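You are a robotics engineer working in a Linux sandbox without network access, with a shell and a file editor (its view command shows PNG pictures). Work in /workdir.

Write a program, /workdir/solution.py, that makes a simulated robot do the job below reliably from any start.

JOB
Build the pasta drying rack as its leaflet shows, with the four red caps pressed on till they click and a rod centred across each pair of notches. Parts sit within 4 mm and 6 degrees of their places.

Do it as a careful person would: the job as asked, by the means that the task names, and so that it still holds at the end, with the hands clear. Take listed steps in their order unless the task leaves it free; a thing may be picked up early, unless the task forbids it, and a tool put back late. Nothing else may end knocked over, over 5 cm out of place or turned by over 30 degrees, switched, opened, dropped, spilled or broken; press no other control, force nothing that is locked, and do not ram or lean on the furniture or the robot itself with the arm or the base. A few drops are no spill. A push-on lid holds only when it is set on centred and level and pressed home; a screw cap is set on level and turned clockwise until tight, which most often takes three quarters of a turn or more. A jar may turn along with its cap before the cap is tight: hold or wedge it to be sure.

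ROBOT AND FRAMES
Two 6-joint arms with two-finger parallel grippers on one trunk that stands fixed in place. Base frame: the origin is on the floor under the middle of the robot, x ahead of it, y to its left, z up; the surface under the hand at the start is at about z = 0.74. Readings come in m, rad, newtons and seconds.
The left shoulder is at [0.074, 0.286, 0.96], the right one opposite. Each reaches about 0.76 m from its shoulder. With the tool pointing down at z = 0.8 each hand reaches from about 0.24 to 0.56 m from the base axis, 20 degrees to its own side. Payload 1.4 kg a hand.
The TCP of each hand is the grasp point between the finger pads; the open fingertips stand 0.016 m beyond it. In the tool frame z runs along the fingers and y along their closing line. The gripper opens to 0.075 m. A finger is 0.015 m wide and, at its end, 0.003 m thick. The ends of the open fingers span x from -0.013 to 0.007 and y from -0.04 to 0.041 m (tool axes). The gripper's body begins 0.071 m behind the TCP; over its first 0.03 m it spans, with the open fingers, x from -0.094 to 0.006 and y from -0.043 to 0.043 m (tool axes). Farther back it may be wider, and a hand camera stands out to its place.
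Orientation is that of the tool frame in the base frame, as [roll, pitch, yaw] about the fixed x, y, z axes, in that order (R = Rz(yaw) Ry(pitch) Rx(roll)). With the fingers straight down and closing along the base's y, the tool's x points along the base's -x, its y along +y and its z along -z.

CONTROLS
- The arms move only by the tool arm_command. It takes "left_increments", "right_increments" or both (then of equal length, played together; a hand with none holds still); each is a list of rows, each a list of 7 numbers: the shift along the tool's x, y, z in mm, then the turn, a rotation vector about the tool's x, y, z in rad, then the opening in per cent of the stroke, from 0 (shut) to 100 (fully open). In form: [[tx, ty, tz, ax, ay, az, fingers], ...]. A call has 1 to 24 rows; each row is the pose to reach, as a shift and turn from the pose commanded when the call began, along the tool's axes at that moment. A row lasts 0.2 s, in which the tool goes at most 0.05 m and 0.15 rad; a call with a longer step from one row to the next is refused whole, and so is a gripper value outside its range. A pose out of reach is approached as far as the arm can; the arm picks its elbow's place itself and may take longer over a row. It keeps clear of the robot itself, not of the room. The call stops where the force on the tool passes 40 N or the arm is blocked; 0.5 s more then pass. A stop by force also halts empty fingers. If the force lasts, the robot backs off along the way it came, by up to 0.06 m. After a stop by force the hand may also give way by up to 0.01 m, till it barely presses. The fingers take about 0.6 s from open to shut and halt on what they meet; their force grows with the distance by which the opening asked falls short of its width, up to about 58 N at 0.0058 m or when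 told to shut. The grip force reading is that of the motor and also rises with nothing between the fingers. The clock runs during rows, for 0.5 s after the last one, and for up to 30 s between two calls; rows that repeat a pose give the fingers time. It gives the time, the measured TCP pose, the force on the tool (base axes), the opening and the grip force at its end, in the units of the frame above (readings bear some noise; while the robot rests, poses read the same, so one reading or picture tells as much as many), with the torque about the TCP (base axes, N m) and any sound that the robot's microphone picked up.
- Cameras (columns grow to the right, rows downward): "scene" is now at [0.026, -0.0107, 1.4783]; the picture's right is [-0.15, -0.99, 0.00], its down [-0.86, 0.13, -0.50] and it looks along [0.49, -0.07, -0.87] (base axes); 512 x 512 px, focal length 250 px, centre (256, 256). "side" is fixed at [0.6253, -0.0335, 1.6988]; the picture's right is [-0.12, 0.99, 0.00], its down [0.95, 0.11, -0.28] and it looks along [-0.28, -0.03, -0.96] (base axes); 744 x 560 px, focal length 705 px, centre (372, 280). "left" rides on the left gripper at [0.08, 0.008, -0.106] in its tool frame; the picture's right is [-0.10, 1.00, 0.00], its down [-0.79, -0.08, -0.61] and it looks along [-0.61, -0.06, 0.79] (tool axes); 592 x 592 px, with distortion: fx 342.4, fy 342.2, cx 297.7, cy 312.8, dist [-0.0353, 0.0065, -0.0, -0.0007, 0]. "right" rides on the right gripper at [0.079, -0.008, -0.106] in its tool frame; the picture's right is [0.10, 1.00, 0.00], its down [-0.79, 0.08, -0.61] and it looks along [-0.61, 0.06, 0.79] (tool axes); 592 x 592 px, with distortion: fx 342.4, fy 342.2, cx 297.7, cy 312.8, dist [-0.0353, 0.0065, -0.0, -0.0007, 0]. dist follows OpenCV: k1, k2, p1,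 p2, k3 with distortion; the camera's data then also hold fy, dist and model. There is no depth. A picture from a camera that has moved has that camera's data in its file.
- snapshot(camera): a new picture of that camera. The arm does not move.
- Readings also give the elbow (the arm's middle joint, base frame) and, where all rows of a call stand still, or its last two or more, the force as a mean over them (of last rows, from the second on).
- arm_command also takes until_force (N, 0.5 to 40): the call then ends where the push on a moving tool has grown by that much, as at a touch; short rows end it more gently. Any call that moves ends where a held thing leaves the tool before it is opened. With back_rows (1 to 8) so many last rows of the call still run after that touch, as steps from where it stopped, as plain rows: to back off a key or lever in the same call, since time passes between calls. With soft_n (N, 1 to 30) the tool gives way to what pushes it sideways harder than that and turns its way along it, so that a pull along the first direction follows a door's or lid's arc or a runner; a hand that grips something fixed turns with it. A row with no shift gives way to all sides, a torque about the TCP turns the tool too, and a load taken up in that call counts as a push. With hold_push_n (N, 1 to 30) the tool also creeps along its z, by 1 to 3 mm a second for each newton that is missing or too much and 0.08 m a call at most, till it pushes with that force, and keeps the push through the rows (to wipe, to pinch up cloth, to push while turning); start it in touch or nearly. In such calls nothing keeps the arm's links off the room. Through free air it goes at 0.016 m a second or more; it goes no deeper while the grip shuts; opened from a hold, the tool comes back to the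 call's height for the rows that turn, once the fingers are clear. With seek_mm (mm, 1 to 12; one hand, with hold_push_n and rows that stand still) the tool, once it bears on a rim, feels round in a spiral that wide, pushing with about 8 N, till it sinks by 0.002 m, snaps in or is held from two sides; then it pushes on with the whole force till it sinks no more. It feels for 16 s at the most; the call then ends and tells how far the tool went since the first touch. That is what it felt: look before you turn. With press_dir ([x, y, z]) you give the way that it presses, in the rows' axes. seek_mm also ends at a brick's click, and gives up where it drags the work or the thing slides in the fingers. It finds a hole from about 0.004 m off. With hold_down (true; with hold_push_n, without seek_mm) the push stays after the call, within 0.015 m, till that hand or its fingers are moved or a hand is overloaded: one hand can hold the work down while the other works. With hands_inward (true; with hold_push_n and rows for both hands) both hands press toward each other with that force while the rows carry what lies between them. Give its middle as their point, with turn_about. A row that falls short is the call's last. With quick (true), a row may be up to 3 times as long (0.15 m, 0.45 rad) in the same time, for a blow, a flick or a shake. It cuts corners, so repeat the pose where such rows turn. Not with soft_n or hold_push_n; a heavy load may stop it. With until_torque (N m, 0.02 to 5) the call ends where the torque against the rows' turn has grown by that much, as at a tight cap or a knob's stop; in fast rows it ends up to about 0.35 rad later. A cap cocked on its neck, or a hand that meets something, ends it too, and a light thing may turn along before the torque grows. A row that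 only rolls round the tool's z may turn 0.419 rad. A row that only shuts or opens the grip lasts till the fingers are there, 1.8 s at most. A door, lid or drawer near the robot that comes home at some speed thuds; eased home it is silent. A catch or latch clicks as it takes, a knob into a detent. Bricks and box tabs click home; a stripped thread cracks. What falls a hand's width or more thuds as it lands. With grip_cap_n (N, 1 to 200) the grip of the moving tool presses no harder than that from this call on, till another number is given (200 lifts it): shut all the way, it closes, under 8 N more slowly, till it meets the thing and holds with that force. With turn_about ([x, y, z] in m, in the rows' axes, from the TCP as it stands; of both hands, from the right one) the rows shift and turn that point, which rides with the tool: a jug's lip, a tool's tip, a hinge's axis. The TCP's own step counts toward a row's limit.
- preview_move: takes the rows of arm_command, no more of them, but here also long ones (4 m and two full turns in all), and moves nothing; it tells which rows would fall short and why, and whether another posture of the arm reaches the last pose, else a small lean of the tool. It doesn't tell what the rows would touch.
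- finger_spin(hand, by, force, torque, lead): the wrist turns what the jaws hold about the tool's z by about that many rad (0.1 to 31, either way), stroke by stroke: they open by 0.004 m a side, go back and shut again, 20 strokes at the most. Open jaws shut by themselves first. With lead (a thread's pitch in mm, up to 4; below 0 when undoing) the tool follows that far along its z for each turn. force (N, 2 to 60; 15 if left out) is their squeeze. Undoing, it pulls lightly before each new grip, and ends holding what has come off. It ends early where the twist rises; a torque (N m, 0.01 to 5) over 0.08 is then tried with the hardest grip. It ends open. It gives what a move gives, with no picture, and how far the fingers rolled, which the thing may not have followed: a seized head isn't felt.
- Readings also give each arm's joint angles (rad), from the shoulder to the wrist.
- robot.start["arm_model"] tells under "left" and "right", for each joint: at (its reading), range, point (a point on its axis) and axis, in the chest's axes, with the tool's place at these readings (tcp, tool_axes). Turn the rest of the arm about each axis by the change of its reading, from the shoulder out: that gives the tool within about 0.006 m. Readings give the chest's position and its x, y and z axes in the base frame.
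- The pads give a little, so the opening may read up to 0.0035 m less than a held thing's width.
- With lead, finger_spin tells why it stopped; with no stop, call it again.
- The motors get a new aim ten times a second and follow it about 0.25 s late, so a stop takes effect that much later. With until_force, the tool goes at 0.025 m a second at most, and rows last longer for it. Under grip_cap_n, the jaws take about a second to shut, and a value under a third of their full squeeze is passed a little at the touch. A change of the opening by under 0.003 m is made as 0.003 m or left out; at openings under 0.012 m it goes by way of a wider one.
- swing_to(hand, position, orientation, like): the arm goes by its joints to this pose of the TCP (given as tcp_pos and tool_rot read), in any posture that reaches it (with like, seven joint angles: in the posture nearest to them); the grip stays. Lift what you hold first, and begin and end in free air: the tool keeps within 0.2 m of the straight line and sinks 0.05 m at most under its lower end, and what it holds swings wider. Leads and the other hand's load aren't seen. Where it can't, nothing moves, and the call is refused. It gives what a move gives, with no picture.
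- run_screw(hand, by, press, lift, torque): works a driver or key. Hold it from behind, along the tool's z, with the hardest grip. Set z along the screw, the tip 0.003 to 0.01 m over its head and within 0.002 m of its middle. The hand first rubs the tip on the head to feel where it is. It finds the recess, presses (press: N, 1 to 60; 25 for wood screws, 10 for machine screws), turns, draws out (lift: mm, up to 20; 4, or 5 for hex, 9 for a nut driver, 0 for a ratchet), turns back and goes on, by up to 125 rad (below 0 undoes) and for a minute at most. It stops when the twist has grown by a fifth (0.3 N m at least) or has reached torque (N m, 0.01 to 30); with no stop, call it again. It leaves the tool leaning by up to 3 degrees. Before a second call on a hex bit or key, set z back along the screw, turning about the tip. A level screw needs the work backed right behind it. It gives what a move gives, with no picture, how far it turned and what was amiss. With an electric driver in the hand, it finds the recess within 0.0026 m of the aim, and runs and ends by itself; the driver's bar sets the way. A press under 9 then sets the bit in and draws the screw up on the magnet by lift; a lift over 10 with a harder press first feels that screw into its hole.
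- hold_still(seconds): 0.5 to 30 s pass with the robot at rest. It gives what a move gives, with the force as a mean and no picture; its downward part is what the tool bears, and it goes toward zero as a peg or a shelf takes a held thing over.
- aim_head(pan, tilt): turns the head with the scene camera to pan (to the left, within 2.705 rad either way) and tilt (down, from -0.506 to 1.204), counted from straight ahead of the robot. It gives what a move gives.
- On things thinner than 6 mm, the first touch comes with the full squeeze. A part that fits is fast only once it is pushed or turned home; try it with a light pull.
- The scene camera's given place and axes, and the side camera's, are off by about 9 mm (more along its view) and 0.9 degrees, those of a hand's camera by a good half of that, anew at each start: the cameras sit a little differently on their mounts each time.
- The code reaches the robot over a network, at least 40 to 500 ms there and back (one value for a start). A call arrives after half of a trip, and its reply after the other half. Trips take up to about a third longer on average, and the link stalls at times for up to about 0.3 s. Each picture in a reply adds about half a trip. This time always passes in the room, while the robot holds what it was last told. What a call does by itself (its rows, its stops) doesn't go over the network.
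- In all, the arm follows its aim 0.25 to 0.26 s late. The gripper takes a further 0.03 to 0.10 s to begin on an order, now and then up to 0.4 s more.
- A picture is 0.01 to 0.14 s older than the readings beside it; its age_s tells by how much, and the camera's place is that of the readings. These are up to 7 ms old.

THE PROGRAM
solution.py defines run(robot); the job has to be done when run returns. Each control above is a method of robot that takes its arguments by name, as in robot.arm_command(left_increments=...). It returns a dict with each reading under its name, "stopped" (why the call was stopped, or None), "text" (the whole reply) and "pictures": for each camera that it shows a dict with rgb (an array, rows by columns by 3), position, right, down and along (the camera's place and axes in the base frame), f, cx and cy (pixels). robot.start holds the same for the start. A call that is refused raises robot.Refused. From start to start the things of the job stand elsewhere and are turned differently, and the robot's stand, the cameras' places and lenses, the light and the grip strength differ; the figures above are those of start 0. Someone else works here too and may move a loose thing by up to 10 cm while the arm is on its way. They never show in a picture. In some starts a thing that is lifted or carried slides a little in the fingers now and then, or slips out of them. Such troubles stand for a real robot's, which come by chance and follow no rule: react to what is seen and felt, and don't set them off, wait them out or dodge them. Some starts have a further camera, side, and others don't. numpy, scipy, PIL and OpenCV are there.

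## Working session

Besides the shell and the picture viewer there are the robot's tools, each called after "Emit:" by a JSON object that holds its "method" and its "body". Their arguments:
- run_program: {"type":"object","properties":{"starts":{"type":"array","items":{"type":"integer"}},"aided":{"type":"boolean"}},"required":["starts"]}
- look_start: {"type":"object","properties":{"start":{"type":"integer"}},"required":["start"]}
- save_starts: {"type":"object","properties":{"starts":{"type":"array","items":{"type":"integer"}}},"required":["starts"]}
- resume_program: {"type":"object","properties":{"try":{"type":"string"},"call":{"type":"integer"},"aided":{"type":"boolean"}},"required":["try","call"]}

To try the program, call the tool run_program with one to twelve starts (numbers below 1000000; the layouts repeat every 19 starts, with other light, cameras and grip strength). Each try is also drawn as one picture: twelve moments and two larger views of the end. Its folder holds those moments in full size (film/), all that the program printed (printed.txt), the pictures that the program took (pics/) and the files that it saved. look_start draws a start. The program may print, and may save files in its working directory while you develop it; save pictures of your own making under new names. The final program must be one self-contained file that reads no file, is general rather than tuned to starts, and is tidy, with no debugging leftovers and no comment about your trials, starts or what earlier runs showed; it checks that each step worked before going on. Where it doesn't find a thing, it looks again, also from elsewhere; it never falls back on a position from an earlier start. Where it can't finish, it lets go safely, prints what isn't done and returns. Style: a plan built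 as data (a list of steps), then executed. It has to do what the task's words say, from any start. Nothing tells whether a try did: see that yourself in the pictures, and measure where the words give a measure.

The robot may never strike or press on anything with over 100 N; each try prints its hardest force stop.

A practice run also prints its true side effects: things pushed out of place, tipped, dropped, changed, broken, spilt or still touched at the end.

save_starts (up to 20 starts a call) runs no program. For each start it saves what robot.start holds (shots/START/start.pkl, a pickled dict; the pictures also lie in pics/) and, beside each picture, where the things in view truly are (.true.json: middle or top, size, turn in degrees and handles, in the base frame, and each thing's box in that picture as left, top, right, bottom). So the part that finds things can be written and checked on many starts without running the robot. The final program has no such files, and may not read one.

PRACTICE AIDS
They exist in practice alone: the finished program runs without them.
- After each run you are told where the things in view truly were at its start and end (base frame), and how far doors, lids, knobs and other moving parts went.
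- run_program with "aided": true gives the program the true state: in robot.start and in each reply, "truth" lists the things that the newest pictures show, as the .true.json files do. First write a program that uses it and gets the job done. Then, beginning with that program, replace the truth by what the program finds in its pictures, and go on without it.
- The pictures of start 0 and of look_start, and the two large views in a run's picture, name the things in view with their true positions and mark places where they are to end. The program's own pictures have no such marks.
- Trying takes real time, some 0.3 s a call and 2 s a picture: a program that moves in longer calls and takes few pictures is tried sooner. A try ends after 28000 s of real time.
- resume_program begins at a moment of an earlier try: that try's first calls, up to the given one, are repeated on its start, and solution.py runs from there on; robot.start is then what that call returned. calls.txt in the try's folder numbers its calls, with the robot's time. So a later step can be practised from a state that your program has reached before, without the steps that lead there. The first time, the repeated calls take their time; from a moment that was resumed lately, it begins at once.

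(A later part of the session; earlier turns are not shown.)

```bash
cd /workdir; ls; wc -l src/*; cat build.py
```

```text
build.py
pics
replay.py
runs
shots
solution.py
src
start0
tmp
   158 src/a_geom.py
   175 src/b_shapes.py
   146 src/c_belief.py
   245 src/d_view.py
   347 src/e_world.py
    69 src/exp_common.py
   274 src/f_arm.py
   163 src/g_grasp.py
    98 src/h_search.py
   328 src/i_handle.py
    73 src/x_dev.py
   185 src/y_steps.py
    68 src/z_plan.py
    30 src/zz_dev.py
  2359 total
"""build.py [final] [resume=RUN:STEP] [stop=N] [out=file]"""
import glob, sys, re
def source(final=False):
    files = sorted(f for f in glob.glob('/workdir/src/*.py') if 'exp_common' not in f and not (final and f.endswith('_dev.py')))
    text = '\n'.join(open(f).read() for f in files)
    if final:
        text = ''.join(l for l in text.splitlines(True) if not l.rstrip().endswith('#dev'))
        text = text.replace(' if not RESUME else None', '')
    return text
if __name__ == '__main__':
    a = dict(x.split('=') if '=' in x else (x, 1) for x in sys.argv[1:])
    text = source('final' in a)
    if 'resume' in a:
        run, step = a['resume'].split(':'); path = '/workdir/runs/%s/state%02d.pkl' % (run, int(step))
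        text = text.replace('RESUME = None', 'RESUME = (%r, %d)' % (path, int(step)))
        print([l for l in open('/workdir/runs/%s/notes.txt' % run) if '===== %d ' % int(step) in l])
    if 'drop' in a: text = text.replace('DROP_IN = []', 'DROP_IN = [%s]' % a['drop'])
    if 'stop' in a: text = text.replace('STOP_AT = 99', 'STOP_AT = %s' % a['stop'])
    compile(text, 'solution.py', 'exec'); open(a.get('out', '/workdir/solution.py'), 'w').write(text); print(len(text.splitlines()), 'lines')
```

```bash
cd /workdir; cat src/a_geom.py src/b_shapes.py src/c_belief.py
```

```text
"""Builds the pasta drying rack: posts into the base, rails onto the posts, caps onto the pins, rods into the notches.

The hand cameras find the parts. One Kalman filter holds the parts' poses together with the errors of the arms'
readings, so every move is aimed by what was last seen, and every step is checked in a new picture.
"""
import itertools
from collections import namedtuple
from contextlib import suppress
from functools import cached_property, partial

import cv2
import numpy as np
from scipy import ndimage
from scipy.sparse.csgraph import dijkstra
from scipy.spatial import ConvexHull

# ---------------------------------------------------------------- poses

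UP = np.array([0.0, 0.0, 1.0])


def unit(v):
    return v / np.maximum(np.linalg.norm(v, axis=-1, keepdims=True), 1e-12)


def skew(v):
    return np.array([[0, -v[2], v[1]], [v[2], 0, -v[0]], [-v[1], v[0], 0]])


def shift(x=0.0, y=0.0, z=0.0):
    pose = np.eye(4)
    pose[:3, 3] = x, y, z
    return pose


def turn(axis, angle):
    """Rotation about the x (0), y (1) or z (2) axis."""
    pose, i, j = np.eye(4), (axis + 1) % 3, (axis + 2) % 3
    pose[i, i] = pose[j, j] = np.cos(angle)
    pose[j, i] = np.sin(angle)
    pose[i, j] = -pose[j, i]
    return pose


def twist(v):
    """The pose with shift v[:3] and rotation vector v[3:]."""
    pose = shift(*v[:3])
    pose[:3, :3] = cv2.Rodrigues(np.array(v[3:], float))[0]
    return pose


def untwist(pose):
    r = pose[:3, :3]
    axis = np.array([r[2, 1] - r[1, 2], r[0, 2] - r[2, 0], r[1, 0] - r[0, 1]]) / 2
    return np.r_[pose[:3, 3], unit(axis) * np.arctan2(np.linalg.norm(axis), (np.trace(r) - 1) / 2)]


def inverse(pose):
    out = np.eye(4)
    out[:3, :3] = pose[:3, :3].T
    out[:3, 3] = -pose[:3, 3] @ pose[:3, :3]
    return out


def carry(pose, points):
    return np.asarray(points) @ pose[:3, :3].T + pose[:3, 3]


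def adjoint(pose):
    """Takes a small motion given in a frame's own axes to the same motion about the world's origin."""
    out = np.zeros((6, 6))
    out[:3, :3] = out[3:, 3:] = pose[:3, :3]
    out[:3, 3:] = skew(pose[:3, 3]) @ pose[:3, :3]
    return out


def from_reading(position, angles):
    return shift(*position) @ turn(2, angles[2]) @ turn(1, angles[1]) @ turn(0, angles[0])


def to_angles(pose):
    return [np.arctan2(pose[2, 1], pose[2, 2]), -np.arcsin(pose[2, 0]), np.arctan2(pose[1, 0], pose[0, 0])]


def heading(v):
    return np.arctan2(v[1], v[0])


def hand_pose(position, yaw, tilt):
    """The tool at a position, facing yaw, its fingers tilted forward from straight down."""
    return shift(*position) @ turn(2, yaw) @ turn(1, np.pi - tilt)


# ---------------------------------------------------------------- arm kinematics

SIDE = {'left': -1, 'right': 1}
JOINT_RANGE = np.array([[-2.58, 3.0], [-1.535, 2.059], [0.035, 3.054], [-1.535, 1.535], [0.035, 3.106],
                        [-2.059, 2.059]])
SHOULDER_OFFSET, UPPER_ARM, FOREARM, FOREARM_OFFSET, WRIST_DROP = 0.02, 0.264, 0.245, 0.06, 0.074
WRIST_TO_TCP = np.array([0.044, 0.0, 0.1663])


def arm_root(hand):
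    return shift(0.06, -0.3 * SIDE[hand], 0.96)


def links(hand, q):
    """The frames after each of the six joints, then the tool's."""
    side = SIDE[hand]
    steps = [turn(2, side * q[0]),
             shift(x=SHOULDER_OFFSET) @ turn(1, q[1]),
             shift(z=UPPER_ARM) @ turn(1, q[2] - np.pi / 2),
             shift(FOREARM, 0, FOREARM_OFFSET) @ turn(1, q[3] - np.pi / 2),
             shift(z=-WRIST_DROP) @ turn(0, side * (np.pi / 2 - q[4])),
             turn(2, -side * q[5]),
             turn(1, np.pi) @ shift(*WRIST_TO_TCP)]
    return list(itertools.accumulate(steps, np.matmul, initial=arm_root(hand)))[1:]


def joint_motions(hand, frames):
    """One column a joint: the motion about the world's origin that a turn of it gives."""
    side = SIDE[hand]
    axes = np.array([sign * frame[:3, k] for frame, k, sign in
                     zip(frames, (2, 1, 1, 1, 0, 2), (side, 1, 1, 1, -side, -side))])
    return np.vstack([np.cross([frame[:3, 3] for frame in frames[:6]], axes).T, axes.T])


def point_motions(hand, q, point):
    """How a point that rides with the tool moves with each joint."""
    motions = joint_motions(hand, links(hand, q))
    return motions[:3] - skew(point) @ motions[3:]


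def joints_for(hand, pose):
    """The joint angles for a tool pose, elbow up, or None beyond reach."""
    side = SIDE[hand]
    wrist = carry(pose, -WRIST_TO_TCP) - arm_root(hand)[:3, 3]
    azimuth = heading(wrist)
    m = turn(2, -azimuth) @ pose @ turn(1, np.pi)
    pitch, lean, roll = np.arctan2(m[0, 2], m[2, 2]), -np.arcsin(np.clip(m[1, 2], -1, 1)), np.arctan2(m[1, 0], m[1, 1])
    out = np.hypot(*wrist[:2]) - SHOULDER_OFFSET + WRIST_DROP * np.sin(pitch)
    up = wrist[2] + WRIST_DROP * np.cos(pitch)
    lower = np.hypot(FOREARM, FOREARM_OFFSET)
    cosine = (out ** 2 + up ** 2 - UPPER_ARM ** 2 - lower ** 2) / (2 * UPPER_ARM * lower)
    if abs(cosine) >= 1:
        return None
    bend = np.arccos(cosine)
    q1 = np.arctan2(out, up) - np.arctan2(lower * np.sin(bend), UPPER_ARM + lower * cosine)
    q2 = bend + np.arctan2(FOREARM_OFFSET, FOREARM)
    return np.array([side * azimuth, q1, q2, pitch - q1 - q2 + np.pi, np.pi / 2 - side * lean, -side * roll])


def joint_room(q):
    """How far the joints are from their limits and the elbow from being stretched out."""
    if q is None:
        return -1.0
    return min((q - JOINT_RANGE[:, 0]).min(), (JOINT_RANGE[:, 1] - q).min(), (q[2] - 0.5) / 2)


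# ---------------------------------------------------------------- shapes

TAN, RED, BROWN, BRIGHT, NEAR_TAN, NEAR_RED, OTHER = range(7)


class Solid:
    """A convex piece: corners for its outline, face planes for rays and gaps, and points on its skin."""

    def __init__(self, corners, every=1, spacing=0.007):
        self.corners = np.array(corners, float)
        hull = ConvexHull(self.corners[::every])
        self.planes = np.unique(hull.equations.round(6), axis=0)
        skin = []
        for a, b, c in hull.points[hull.simplices]:
            n = int(max(np.linalg.norm(b - a), np.linalg.norm(c - a), np.linalg.norm(c - b)) / spacing) + 1
            u, v = np.nonzero(np.add.outer(np.arange(n + 1), np.arange(n + 1)) <= n)
            skin.append(a + np.outer(u / n, b - a) + np.outer(v / n, c - a))
        skin = np.vstack(skin)
        skin = skin[np.argsort(-np.linalg.norm(skin - skin.mean(0), axis=1))]
        self.skin = skin[np.unique(np.floor(skin / spacing), axis=0, return_index=True)[1]]


class Shape:
    """A thing of one colour, made of convex pieces, with round holes (x, y, z, radius) in its top or underside."""

    def __init__(self, colour, solids, holes=()):
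        self.colour, self.solids, self.holes = colour, solids, holes
        self.planes = np.vstack([solid.planes for solid in solids])
        self.starts = np.cumsum([0] + [len(solid.planes) for solid in solids[:-1]])
        self.skin = np.vstack([solid.skin for solid in solids])
        self.corners = np.vstack([solid.corners for solid in solids])
        self.middle = (self.corners.min(0) + self.corners.max(0)) / 2

    def resting(self, angle):
        """Its pose on level ground, tipped forward by an angle, with its middle over the origin."""
        pose = turn(1, angle) @ shift(*-self.middle)
        return shift(z=-carry(pose, self.corners)[:, 2].min()) @ pose


def box(xs, ys, zs, spacing=0.007):
    return Solid(list(itertools.product(xs, ys, zs)), spacing=spacing)


def circle(radius, z=0.0, n=48):
    angles = np.arange(n) * 2 * np.pi / n
    return np.c_[radius * np.cos(angles), radius * np.sin(angles), np.full(n, z)]


def lathe(*profile, centre=(0, 0, 0), spacing=0.007):
    """A turned piece with (radius, z) along its profile."""
    return Solid(np.vstack([circle(radius, z) for radius, z in profile]) + centre, 4, spacing)


def tube(radius, low, high):
    return lathe(*[(radius, z) for z in np.linspace(low, high, 5)])


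# The base's origin is the middle of its top, a post's its lower shoulder, a rail's and a cap's the middle of the
# underside, a rod's its middle. Posts, caps and rods have their axis along z, rails and the base their length along y.
TABLE_Z = 0.74
BASE_HEIGHT, HOLE_X, HOLE_Y = 0.028, 0.052, 0.110
TENON, POST_BODY, PIN = 0.021, 0.150, 0.034
POST_RADIUS, PIN_RADIUS = 0.009, 0.004
RAIL_HEIGHT, NOTCH_FLOOR, NOTCH_PITCH, NOTCH_WIDTH, CHAMFER = 0.022, 0.011, 0.033, 0.0134, 0.0015
NOTCHES = NOTCH_PITCH * (np.arange(6) - 2.5)
CAP_RADIUS, CAP_HEIGHT = 0.0109, 0.0205
ROD_RADIUS, ROD_LENGTH = 0.006, 0.19
CORNERS = [(x * HOLE_X, y * HOLE_Y) for x, y in ((1, 1), (1, -1), (-1, 1), (-1, -1))]


def tooth(low, high):
    """The stretch of a rail between two notches, or between a notch and the rail's end."""
    tops = [y if abs(y) > HOLE_Y else y + inward * CHAMFER for y, inward in ((low, 1), (high, -1))]
    section = [(y, z) for y in (low, high) for z in (0.0, RAIL_HEIGHT - CHAMFER)] + [(y, RAIL_HEIGHT) for y in tops]
    return Solid([(x, y, z) for x in (-0.01, 0.01) for y, z in section])


def rail_solids():
    walls = np.r_[-0.122, np.add.outer(NOTCHES, [-NOTCH_WIDTH / 2, NOTCH_WIDTH / 2]).ravel(), 0.122]
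    return [box((-0.01, 0.01), (-0.122, 0.122), (0, NOTCH_FLOOR))] + [tooth(*ends) for ends in walls.reshape(-1, 2)]


BASE = Shape(BROWN, [box((-0.07, 0.07), (-0.128, 0.128), (-BASE_HEIGHT, 0), 0.03)],
             [(x, y, 0.0, 0.006) for x, y in CORNERS])
POST = Shape(TAN, [tube(POST_RADIUS, 0, POST_BODY),
                   lathe((0.0045, -TENON), (0.0059, -TENON + 0.002), (0.0059, 0)),
                   lathe((PIN_RADIUS, POST_BODY), (PIN_RADIUS, POST_BODY + PIN - 0.003), (0.002, POST_BODY + PIN))])
RAIL = Shape(BROWN, rail_solids(), [(0.0, y, RAIL_HEIGHT, 0.0044) for y in (-HOLE_Y, HOLE_Y)])
CAP = Shape(RED, [lathe((CAP_RADIUS, 0), (CAP_RADIUS, 0.016), (0.0096, 0.0192), (0.006, 0.0202), (0.002, CAP_HEIGHT))],
            [(0.0, 0.0, 0.0, PIN_RADIUS)])
ROD = Shape(TAN, [tube(ROD_RADIUS, -ROD_LENGTH / 2, ROD_LENGTH / 2)])

# A finger in the tool's axes, its inner face at y = 0: (z, x of its far edge, thickness) from the tip back.
FINGER_SECTIONS = [(0.016, -0.005, 0.003), (-0.0105, -0.026, 0.0075), (-0.03, -0.05, 0.0155), (-0.042, -0.094, 0.021),
                   (-0.068, -0.094, 0.026)]
FINGER_TIPS = np.array([[0.0065, -0.039, 0.016], [0.0065, 0.039, 0.016]])
STROKE = 0.075


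def finger(side):
    pieces = zip(FINGER_SECTIONS, FINGER_SECTIONS[1:])
    return Shape(OTHER, [Solid([(x, side * y, z) for z, far, thick in ends for x in (far, 0.007) for y in (0, thick)],
                               spacing=0.005 if ends[0][0] > 0 else 0.01) for ends in pieces])


FINGERS = {side: finger(side) for side in (-1, 1)}
PALM = Shape(OTHER, [box((-0.1, 0.007), (-0.043, 0.043), (-0.095, -0.062), 0.012),
                     lathe((0.031, -0.2), (0.031, -0.095), centre=(-0.044, 0, 0), spacing=0.02)])
CAMERA = Shape(OTHER, [Solid(carry(shift(0.086, 0, -0.121) @ turn(1, -0.68), box(*[(-0.013, 0.013)] * 3).corners)),
                       box((-0.02, 0.07), (-0.012, 0.012), (-0.125, -0.106), 0.012)])
WRIST = Shape(OTHER, [box((-0.035, 0.09), (-0.035, 0.035), (-0.108, 0.035), 0.025)])
LOWER_ARM = Shape(OTHER, [box((-0.03, FOREARM), (-0.035, 0.035), (0.0, 0.095), 0.03)])
UPPER_LINK = Shape(OTHER, [box((-0.04, 0.04), (-0.04, 0.04), (0, UPPER_ARM), 1.0)])
SIGHT_LINE = np.linspace([0.07, 0, -0.09], [0.04, 0, -0.04], 8)
TABLE = Shape(OTHER, [box((0, 1.2), (-1, 1), (0.6, TABLE_Z), 1.0)])
TRUNK = Shape(OTHER, [box((-0.08, 0.167), (-0.46, 0.46), (0.792, 0.862), 1.0)])
NECK = Shape(OTHER, [lathe((0.05, 0.86), (0.05, 1.5), spacing=1.0)])
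PEDESTAL = Shape(OTHER, [lathe((0.06, -0.1), (0.06, 0.04), spacing=1.0)])
# The room that the leaflet takes where it leans back from its foot, and the two bars of the rods' cradle.
LEAFLET = Shape(OTHER, [Solid([(x, y, z) for y in (-0.22, 0.22) for x, z in ((-0.006, 0), (0.16, 0.3), (0.16, 0))],
                              spacing=1.0)])
CRADLE = Shape(OTHER, [box((x - 0.006, x + 0.006), (-0.08, 0.08), (0, 0.017), 1.0) for x in (-0.06, 0.06)])


def arm_pieces(hand, q, opening, tool=None):
    """The shapes of a hand and its lower arm, each with its pose."""
    frames = links(hand, q)
    tool = frames[-1] if tool is None else tool
    return [(FINGERS[side], tool @ shift(y=side * opening / 2)) for side in FINGERS] + [
        (PALM, tool), (CAMERA, tool @ shift(y=-0.007 * SIDE[hand])), (WRIST, frames[3]), (LOWER_ARM, frames[2])]


class Scene:
    """Shapes at their poses, to cast rays at and to measure gaps to."""

    def __init__(self, pieces):
        self.pieces = pieces
        self.colours = np.array([shape.colour for shape, _ in pieces] + [OTHER])

    @cached_property
    def boxes(self):
        corners = [carry(pose, shape.corners) for shape, pose in self.pieces]
        return np.array([points.min(0) for points in corners]), np.array([points.max(0) for points in corners])

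    @cached_property
    def slender(self):
        """The skins of the wooden and red pieces, which would fit between the points of a coarser skin."""
        return np.vstack([carry(pose, shape.skin) for shape, pose in self.pieces if shape.colour != OTHER] + [UP * 9])

    def hit(self, rays):
        """For each ray from the origin the number of the piece that it meets first (-1 for none), and how far off."""
        first, distance = np.full(len(rays), -1), np.full(len(rays), np.inf)
        for number, (shape, pose) in enumerate(self.pieces):
            planes = (shape.planes @ inverse(pose)).astype(np.float32)
            slope = planes[:, :3] @ rays.T.astype(np.float32) + 1e-12
            reach = -planes[:, 3:] / slope
            enter = np.maximum.reduceat(np.where(slope < 0, reach, -np.inf), shape.starts)
            leave = np.minimum.reduceat(np.where(slope > 0, reach, np.inf), shape.starts)
            enter = np.where((enter < leave) & (enter > 0), enter, np.inf).min(0)
            first, distance = np.where(enter < distance, number, first), np.minimum(enter, distance)
        return first, distance

    def gap(self, points, enough=0.03):
        """The least distance of the points from the pieces, if it is less than enough."""
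        (lows, highs), points, reach = self.boxes, points.T.copy(), max(enough, 0.0)
        for k in np.nonzero((lows < points.max(1) + reach).all(1) & (highs > points.min(1) - reach).all(1))[0]:
            near = points[:, ((points > lows[k, :, None] - reach) & (points < highs[k, :, None] + reach)).all(0)]
            if near.size:
                shape, pose = self.pieces[k]
                planes = shape.planes @ inverse(pose)
                enough = min(enough, np.maximum.reduceat(planes[:, :3] @ near + planes[:, 3:], shape.starts).min())
                reach = max(enough, 0.0)
        return enough


# ---------------------------------------------------------------- the estimate

def covariance(sigma):
    """From standard deviations, or from a matrix whose columns are the independent errors."""
    return np.diag(np.square(sigma)) if np.ndim(sigma) == 1 else sigma @ sigma.T


class Belief:
    """A Kalman filter over blocks of unknowns."""

    def __init__(self):
        self.mean, self.cov = np.zeros(0), np.zeros((0, 0))

    def save(self):
        return self.mean.copy(), self.cov.copy()

    def restore(self, saved):
        self.mean, self.cov = (array.copy() for array in saved)

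    def block(self, sigma):
        """Adds unknowns of mean zero and gives their indices."""
        index = len(self.mean) + np.arange(len(sigma))
        self.mean, self.cov = np.pad(self.mean, (0, len(sigma))), np.pad(self.cov, (0, len(sigma)))
        self.cov[index, index] = np.square(sigma)
        return index

    def remake(self, index, source, sigma):
        """Lets a block's error be a linear function of the present errors (rows of source), plus new noise."""
        cross = source @ self.cov
        self.cov[index, :], self.cov[:, index] = cross, cross.T
        self.cov[np.ix_(index, index)] = cross @ source.T + covariance(sigma)

    def fade(self, index, keep, sigma):
        """Keeps a share of what is known of a block, and adds new noise."""
        self.mean[index] *= keep
        self.remake(index, np.eye(len(self.mean))[index] * np.reshape(keep, (-1, 1)), sigma)

    def observe(self, misfit, rounds=3):
        """Takes in measurements: misfit() gives their errors in standard deviations, and the errors' derivatives."""
        prior = self.mean.copy()
        for _ in range(rounds):
            error, slope = misfit()
            cross = self.cov @ slope.T
            gain = np.linalg.solve(slope @ cross + np.eye(len(error)), cross.T).T
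            self.mean = prior + gain @ (slope @ (self.mean - prior) - error)
        self.cov -= gain @ cross.T
        self.cov = (self.cov + self.cov.T) / 2

    def tie(self, first, point, second, target, sigma):
        """States that a point of one frame lies at a point of another, within sigma along the other's axes."""
        def misfit():
            (a, slope_a), (b, slope_b) = first.linearised(), second.linearised()
            at = carry(a, point)
            slope = b[:3, :3].T @ np.c_[np.eye(3), -skew(at)] @ (slope_a - slope_b)
            return (carry(inverse(b), at) - target) / sigma, slope / np.reshape(sigma, (3, 1))
        self.observe(misfit, 2)


class Frame:
    """A pose, known more or less well, relative to a parent frame or to the world."""

    def __init__(self, belief, parent, local, sigma):
        self.belief, self.index = belief, belief.block(np.zeros(6))
        self.put(parent, local, sigma)

    def put(self, parent, local, sigma):
        """Starts afresh from this guess."""
        self.parent, self.anchor = parent, local
        self.belief.fade(self.index, 0.0, sigma)

    def loosen(self, sigma, by=0.0):
        self.belief.fade(self.index, 1.0, sigma)
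        self.belief.mean[self.index] += by

    def hand_over(self, parent, sigma):
        """Stays where it is, but goes with another parent from now on."""
        pose, slope = self.linearised()
        above, slope_above = parent.linearised() if parent else (np.eye(4), 0.0)
        self.parent, self.anchor = parent, inverse(above) @ pose
        self.belief.mean[self.index] = 0
        self.belief.remake(self.index, adjoint(inverse(pose)) @ (slope - slope_above), sigma)

    @property
    def local(self):
        return self.anchor @ twist(self.belief.mean[self.index])

    @property
    def pose(self):
        return self.parent.pose @ self.local if self.parent else self.local

    def linearised(self):
        """The pose, and how it moves about the world's origin with each unknown."""
        above, slope = self.parent.linearised() if self.parent else (np.eye(4), np.zeros((6, len(self.belief.mean))))
        pose = above @ self.local
        slope[:, self.index] += adjoint(pose)
        return pose, slope


JOINT_PLAY = np.array([0.0025, 0.0015, 0.0015, 0.0015, 0.0015, 0.0015])
MID_POSTURE = np.array([0.5, 0.4, 1.4, 1.0, 1.57, 0.3])


class Stance:
    """Where a tool truly is at given joint readings. The joints have offsets, scale errors and play."""

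    def __init__(self, belief, hand, q, errors=None):
        self.belief, self.hand, self.q = belief, hand, q
        self.errors = errors or (Frame(belief, None, arm_root(hand), [0.004, 0.004, 0.004, 0.015, 0.025, 0.002]),
                                 belief.block(np.full(6, 0.04)), belief.block(np.full(6, 0.015)))
        self.play = belief.block(JOINT_PLAY)

    def move_to(self, q):
        keep = np.exp(-np.abs(q - self.q) / 0.02 - np.abs(q - self.q).max() / 0.3)
        self.belief.fade(self.play, keep, JOINT_PLAY * np.sqrt(1 - keep ** 2))
        self.q = q

    def true_joints(self, q):
        _, offset, scale = self.errors
        mean = self.belief.mean
        return q + mean[offset] + mean[scale] * (q - MID_POSTURE) + mean[self.play]

    def pose_at(self, q):
        return self.errors[0].pose @ inverse(arm_root(self.hand)) @ links(self.hand, self.true_joints(q))[-1]

    def readings_for(self, pose):
        """The joint readings at which the tool truly has this pose, or None beyond reach."""
        true = joints_for(self.hand, arm_root(self.hand) @ inverse(self.errors[0].pose) @ pose)
        if true is None:
            return None
        return MID_POSTURE + (true - self.true_joints(MID_POSTURE)) / (1 + self.belief.mean[self.errors[2]])

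    @property
    def pose(self):
        return self.pose_at(self.q)

    def linearised(self):
        root, offset, scale = self.errors
        pose, slope = root.linearised()
        lean = pose @ inverse(arm_root(self.hand))
        frames = links(self.hand, self.true_joints(self.q))
        motions = adjoint(lean) @ joint_motions(self.hand, frames)
        slope[:, offset] = slope[:, self.play] = motions
        slope[:, scale] = motions * (self.q - MID_POSTURE)
        return lean @ frames[-1], slope
```

```bash
cd /workdir; cat src/d_view.py
```

```text
# ---------------------------------------------------------------- pictures

Outline = namedtuple('Outline', 'points normals channels')
Fit = namedtuple('Fit', 'step information matched share outline')
# Up to this distance from the camera, a part may lie in the hand's shade or glare and show no colour.
NEAR = 0.16


def ramp(value, low, high):
    return np.clip((value - low) / (high - low), 0, 1)


def sample(image, pixels, how=cv2.INTER_LINEAR):
    """The image at a two-dimensional array of pixel positions."""
    return cv2.remap(np.float32(image), np.float32(pixels), None, how, borderMode=cv2.BORDER_REPLICATE)


def chroma(rgb):
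    logs = np.log(cv2.GaussianBlur(rgb.astype(np.float32), (0, 0), 0.9) + 2)
    return logs[..., 0] - logs[..., 1], logs[..., 1] - logs[..., 2], logs.mean(-1)


def colour_cast(rgb):
    """The chroma of the commonest near-grey in a picture of the table."""
    u, v, light = chroma(rgb)
    lit = light > np.percentile(light, 55)
    counts, us, vs = np.histogram2d(u[lit], v[lit], 50, [(-0.25, 0.25)] * 2)
    i, j = np.unravel_index(ndimage.gaussian_filter(counts, 1.5).argmax(), counts.shape)
    return us[i:i + 2].mean(), vs[j:j + 2].mean()


def camera_pose(picture):
    u, _, v = np.linalg.svd(np.array([picture['right'], picture['down'], picture['along']]).T)
    pose = shift(*picture['position'])
    pose[:3, :3] = u @ v
    return pose


class View:
    """A hand camera's picture, with maps of the parts' colours, and the stance that it was taken from."""

    def __init__(self, picture, cast, stance, mount, opening):
        self.picture, self.stance, self.mount, self.opening = picture, stance, mount, opening
        self.rgb = picture['rgb']
        self.size = np.array(self.rgb.shape[1::-1])
        self.focal = np.array([picture['f'], picture.get('fy', picture['f'])])
        self.centre = np.array([picture['cx'], picture['cy']]) - 0.5
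        self.dist = picture.get('dist', np.zeros(5))
        u, v, light = chroma(self.rgb)
        u, v = u - cast[0], v - cast[1]
        tan, red = ramp(v - 1.45 * u, -0.16, -0.09), ramp(u - 1.5 * v, 0.15, 0.35)
        wood = ramp(u + v, 0.15, 0.4) * ramp(u, 0.06, 0.14) * (1 - red)
        dark = ramp(np.percentile(light[::4, ::4], 80) - light, 0.4, 0.7)
        self.maps = np.array([wood * tan, red, wood * (1 - tan), light / 0.7, *np.maximum([wood * tan, red], dark)],
                             np.float16)

    @property
    def pose(self):
        return self.stance.pose @ self.mount.local

    def linearised(self):
        tool, slope = self.stance.linearised()
        pose = tool @ self.mount.local
        slope[:, self.mount.index] += adjoint(pose)
        return pose, slope

    def distort(self, flat):
        x, y = flat[..., 0], flat[..., 1]
        k1, k2, p1, p2, k3 = self.dist
        r = np.minimum(x * x + y * y, 3.0)
        gain = 1 + r * (k1 + r * (k2 + r * k3))
        return np.stack([x * gain + 2 * p1 * x * y + p2 * (r + 2 * x * x),
                         y * gain + p1 * (r + 2 * y * y) + 2 * p2 * x * y], -1)

    def pixels(self, points):
        """Where points, given in the camera's axes, fall in the picture."""
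        return self.distort(points[..., :2] / np.maximum(points[..., 2:], 1e-3)) * self.focal + self.centre

    def rays(self, pixels):
        """The directions of pixels, in the camera's axes."""
        flat = seen = (pixels - self.centre) / self.focal
        for _ in range(5):
            flat = flat + seen - self.distort(flat)
        return unit(np.c_[flat, np.ones(len(flat))])

    def inside(self, pixels, border=4):
        return ((pixels >= border) & (pixels < self.size - border - 1)).all(-1)

    def pixel_motions(self, relative, points):
        """The pixels of a thing's points, and how they move with a small motion of the thing in its own axes."""
        pixels = self.pixels(carry(relative, points))
        moved = [self.pixels(carry(relative @ twist(step), points)) for step in np.eye(6) * 1e-5]
        return pixels, (np.stack(moved, -1) - pixels[..., None]) / 1e-5

    def fingertips(self):
        """The pixels of the two open fingers' tips, in a picture whose background is light throughout."""
        light, tips = np.float32(self.maps[BRIGHT]), []
        tool = inverse(self.mount.local)
        for tip in FINGER_TIPS:
            x, y = self.pixels(carry(tool, tip)).astype(int)
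            patch = np.exp(0.7 * light[y - 45:y + 70, x - 70:x + 70])
            dark = patch < (np.percentile(patch, 3) + np.percentile(patch, 50)) / 2
            labels = ndimage.label(dark)[0]
            rows, columns = np.nonzero(labels == np.bincount(labels[dark]).argmax())
            tips.append([x - 70 + columns[rows < rows.min() + 3].mean(), y - 45 + rows.min() - 1.0])
        return np.array(tips)

    def holes(self):
        """The middles of the dark ellipses in brown wood, lit or shaded."""
        red, found, ring = cv2.GaussianBlur(np.float32(self.rgb[..., 0]), (0, 0), 0.7), [], circle(1, n=24)[:, :2]
        for size, darkness in ((31, 0.55), (11, 0.55), (31, 0.35)):
            around = cv2.morphologyEx(red, cv2.MORPH_CLOSE, cv2.getStructuringElement(cv2.MORPH_ELLIPSE, (size, size)))
            labels = ndimage.label(red < darkness * around)[0]
            for number, window in enumerate(ndimage.find_objects(labels), 1):
                rows, columns = np.nonzero(ndimage.binary_fill_holes(labels[window] == number))
                spots = np.c_[columns + window[1].start, rows + window[0].start]
                if not 8 < len(spots) < 900 or any(np.linalg.norm(spots.mean(0) - hole) < 4 for hole in found):
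                    continue
                spread, axes = np.linalg.eigh(np.cov(spots.T) + np.eye(2) / 12)
                radii, middle = 2 * np.sqrt(spread), spots.mean(0)
                wood = middle + ring * (1.15 * radii + 2) @ axes.T
                if (len(spots) > 0.85 * np.pi * radii.prod() and radii[1] < 3.5 * radii[0] and self.inside(wood).all()
                        and np.mean(sample(self.maps[BROWN], wood[None]) > 0.3) > 0.85):
                    normals = unit(ring / radii @ axes.T)
                    rim = middle + ring * radii @ axes.T
                    rim += normals * self.edges(rim, normals)[0][:, None]
                    found.append(cv2.fitEllipse(rim.astype(np.float32))[0])
        return np.array(found).reshape(-1, 2)

    def edges(self, pixels, normals):
        """Along each normal, the offset of the nearest clear change of colour, and its steepness."""
        steps, across = np.arange(-4, 4.1, 0.5), normals[:, ::-1] * [1, -1]
        line = pixels[:, None] + normals[:, None] * steps[:, None]
        lines = np.vstack([line + k * across[:, None] for k in (-1, 0, 1)])
        profile = sample(self.rgb, lines, cv2.INTER_CUBIC).reshape(3, *line.shape[:2], 3).mean(0)
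        steep, steps = np.linalg.norm(profile[:, 2:] - profile[:, :-2], axis=2), steps[2:-2]
        before, here, after = steep[:, :-2], steep[:, 1:-1], steep[:, 2:]
        peaks = here * ((here >= before) & (here > after))
        best = np.arange(len(pixels)), (peaks * np.exp(-steps ** 2 / 8)).argmax(1)
        curve = np.maximum(2 * here[best] - before[best] - after[best], 1e-6)
        return steps[best[1]] + np.clip(0.25 * (after[best] - before[best]) / curve, -0.25, 0.25), peaks[best]

    def contrasts(self, pixels, outline, reach):
        """How much more of the expected colour lies just inside an outline than just outside it, and how well the
        light bears that out: brown wood may be black in the shade, and tan wood tints what is dark beside it."""
        sides = [np.clip(np.rint(pixels + d * outline.normals).astype(int), 0, self.size - 1) for d in (-reach, reach)]
        own, other, light, beside = (np.float32(self.maps[channel, side[..., 1], side[..., 0]])
                                     for channel in (outline.channels, BRIGHT) for side in sides)
        way = np.select([outline.channels == BROWN, outline.channels == TAN], [-1, own * (light > beside)])
        return np.clip(own - other, -1, 1), way * np.clip(light - beside, -1, 1)

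    def outline(self, shape, relative, others):
        """Points on the edges of a shape that should show clearly among other pieces, all in the camera's axes."""
        loops = [(circle(r, z) + [x, y, 0], BRIGHT) for x, y, z, r in shape.holes
                 if (inverse(relative)[2, 3] - z) * (z - shape.middle[2]) > 0]
        loops += [(solid.corners, shape.colour) for solid in shape.solids]
        points, normals, channels = [np.zeros((0, 3))], [np.zeros((0, 2))], []
        for corners, channel in loops:
            corners = corners[carry(relative, corners)[:, 2] > 0.02]
            if len(corners) < 3:
                continue
            seen = carry(relative, corners)
            flat = seen[:, :2] / seen[:, 2:]
            ring = cv2.convexHull(flat.astype(np.float32), returnPoints=False).ravel()
            ring = np.r_[ring, ring[0]]
            lengths = np.linalg.norm(np.diff(flat[ring], axis=0), axis=1) * self.focal[0]
            marks = np.r_[0, np.cumsum(np.minimum(np.minimum(lengths / 2, 4 + lengths / 10), 60))]
            at = np.arange(0.5, marks[-1] - 0.01)
            here, ahead = (np.stack([np.interp(at + d, marks, c) for c in corners[ring].T], 1) for d in (0, 0.01))
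            along = self.pixels(carry(relative, ahead)) - self.pixels(carry(relative, here))
            points.append(here)
            normals.append(unit(along[:, ::-1] * [1, -1]) * (-1 if channel == BRIGHT else 1))
            channels += [channel] * len(at)
        points, normals, channels = np.vstack(points), np.vstack(normals), np.array(channels, int)
        pixels, distance = self.pixels(carry(relative, points)), np.linalg.norm(carry(relative, points), axis=1)
        keep = self.inside(pixels)
        points, normals, channels, pixels, distance = (a[keep] for a in (points, normals, channels, pixels, distance))
        if not keep.any():
            return Outline(points, normals, channels)
        scene = Scene([(shape, relative)] + others)
        within, _ = scene.hit(self.rays(pixels - 2 * normals))
        beyond, depth = scene.hit(self.rays(pixels + 3 * normals))
        free = (scene.colours[beyond] != shape.colour) & (depth > distance - 0.012)
        keep = (within == 0) & np.where(channels == BRIGHT, beyond == 0, free)
        near = (channels < BROWN) & (distance < NEAR) & (depth > distance + 0.02) & (scene.colours[beyond] == OTHER)
        channels[near] += NEAR_TAN
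        return Outline(points[keep], normals[keep], channels[keep])

    def fit(self, shape, relative, spread, others):
        """Fits a shape to the picture. Its pose may differ from relative by spread @ step, for a step of about unit
        size. Gives None where too little of it is in sight."""
        outline = self.outline(shape, relative, others)
        if len(outline.points) < 12:
            return None
        fit = self.refine(shape, relative, spread, others, rough_step([(self, relative, outline)], spread))
        if not fit or fit.share < 0.92:
            stay = self.refine(shape, relative, spread, others, np.zeros(6))
            fit = stay if not fit or stay and stay.share > fit.share else fit
        return fit

    def refine(self, shape, relative, spread, others, step):
        """Draws a shape's outline onto the edges next to it. Blur may swell the outline and the holes a little."""
        for _ in range(2):
            outline = self.outline(shape, relative @ twist(spread @ step), others)
            if len(outline.points) < 12:
                return None
            pixels, motions = self.pixel_motions(relative @ twist(spread @ step), outline.points)
            offsets, steepness = self.edges(pixels, outline.normals)
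            colour, light = self.contrasts(pixels + outline.normals * offsets[:, None], outline, 2)
            clear = (steepness > 2.5) & ((colour > 0.2) | (light > 0.5))
            near = np.linalg.norm(carry(relative, outline.points), axis=1) < NEAR
            clear |= (steepness > 8) & near & (shape.colour != BROWN)
            slope = np.einsum('ni,nij->nj', outline.normals, motions) @ spread
            swell = 0.3 * np.c_[outline.channels == BRIGHT, outline.channels != BRIGHT]
            offsets, slope = offsets + slope @ step, np.c_[slope, swell]
            unknown, noise = np.r_[step, 0, 0], 0.2 * np.sqrt(max(1, clear.sum() / 15))
            for width in (3.0, 2.0, 1.5, 1.2, 1.2):
                weight = clear * np.maximum(1 - ((offsets - slope @ unknown) / width) ** 2, 0) ** 2 / noise ** 2
                normal = slope.T * weight @ slope + np.eye(8)
                unknown = np.linalg.solve(normal, slope.T * weight @ offsets)
            step = unknown[:6]
        matched = clear & (np.abs(offsets - slope @ unknown) < 0.8)
        return Fit(step, np.linalg.inv(np.linalg.inv(normal)[:6, :6]), matched.sum(), matched.mean(), outline)


def rough_step(sights, spread):
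    """The step at which a shape's outline best parts its colour from the surroundings, by a narrowing search. Each
    sight is a view with the shape's pose and outline in it."""
    probes, doubts = [], []
    for view, relative, outline in sights:
        outline = Outline(*(field[::len(field) * len(sights) // 160 + 1] for field in outline))
        pixels, motions = view.pixel_motions(relative, outline.points)
        probes.append((view, outline, pixels, motions @ spread))
        doubts += list(np.linalg.norm(np.einsum('ni,nij->nj', outline.normals, motions @ spread), axis=1))
    best, width, doubt, random = np.zeros((1, 6)), 1.6, np.percentile(doubts, 90), np.random.default_rng(0)
    while width * doubt > 0.7:
        steps = np.vstack([best, best[random.integers(len(best), size=900)] + width * random.normal(size=(900, 6))])
        score, reach = 0.0, np.clip(0.4 * width * doubt, 1.5, 5)
        for view, outline, pixels, motions in probes:
            moved = pixels + np.einsum('nij,hj->hni', motions, steps, optimize=True)
            colour, light = view.contrasts(moved, outline, reach)
            score += np.where(outline.channels == BROWN, colour + 0.6 * light, np.maximum(colour, light)).sum(1)
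        best, width = steps[np.argsort(0.004 * (steps ** 2).sum(1) - score / len(doubts))[:12]], width * 0.55
    return best[0]
```

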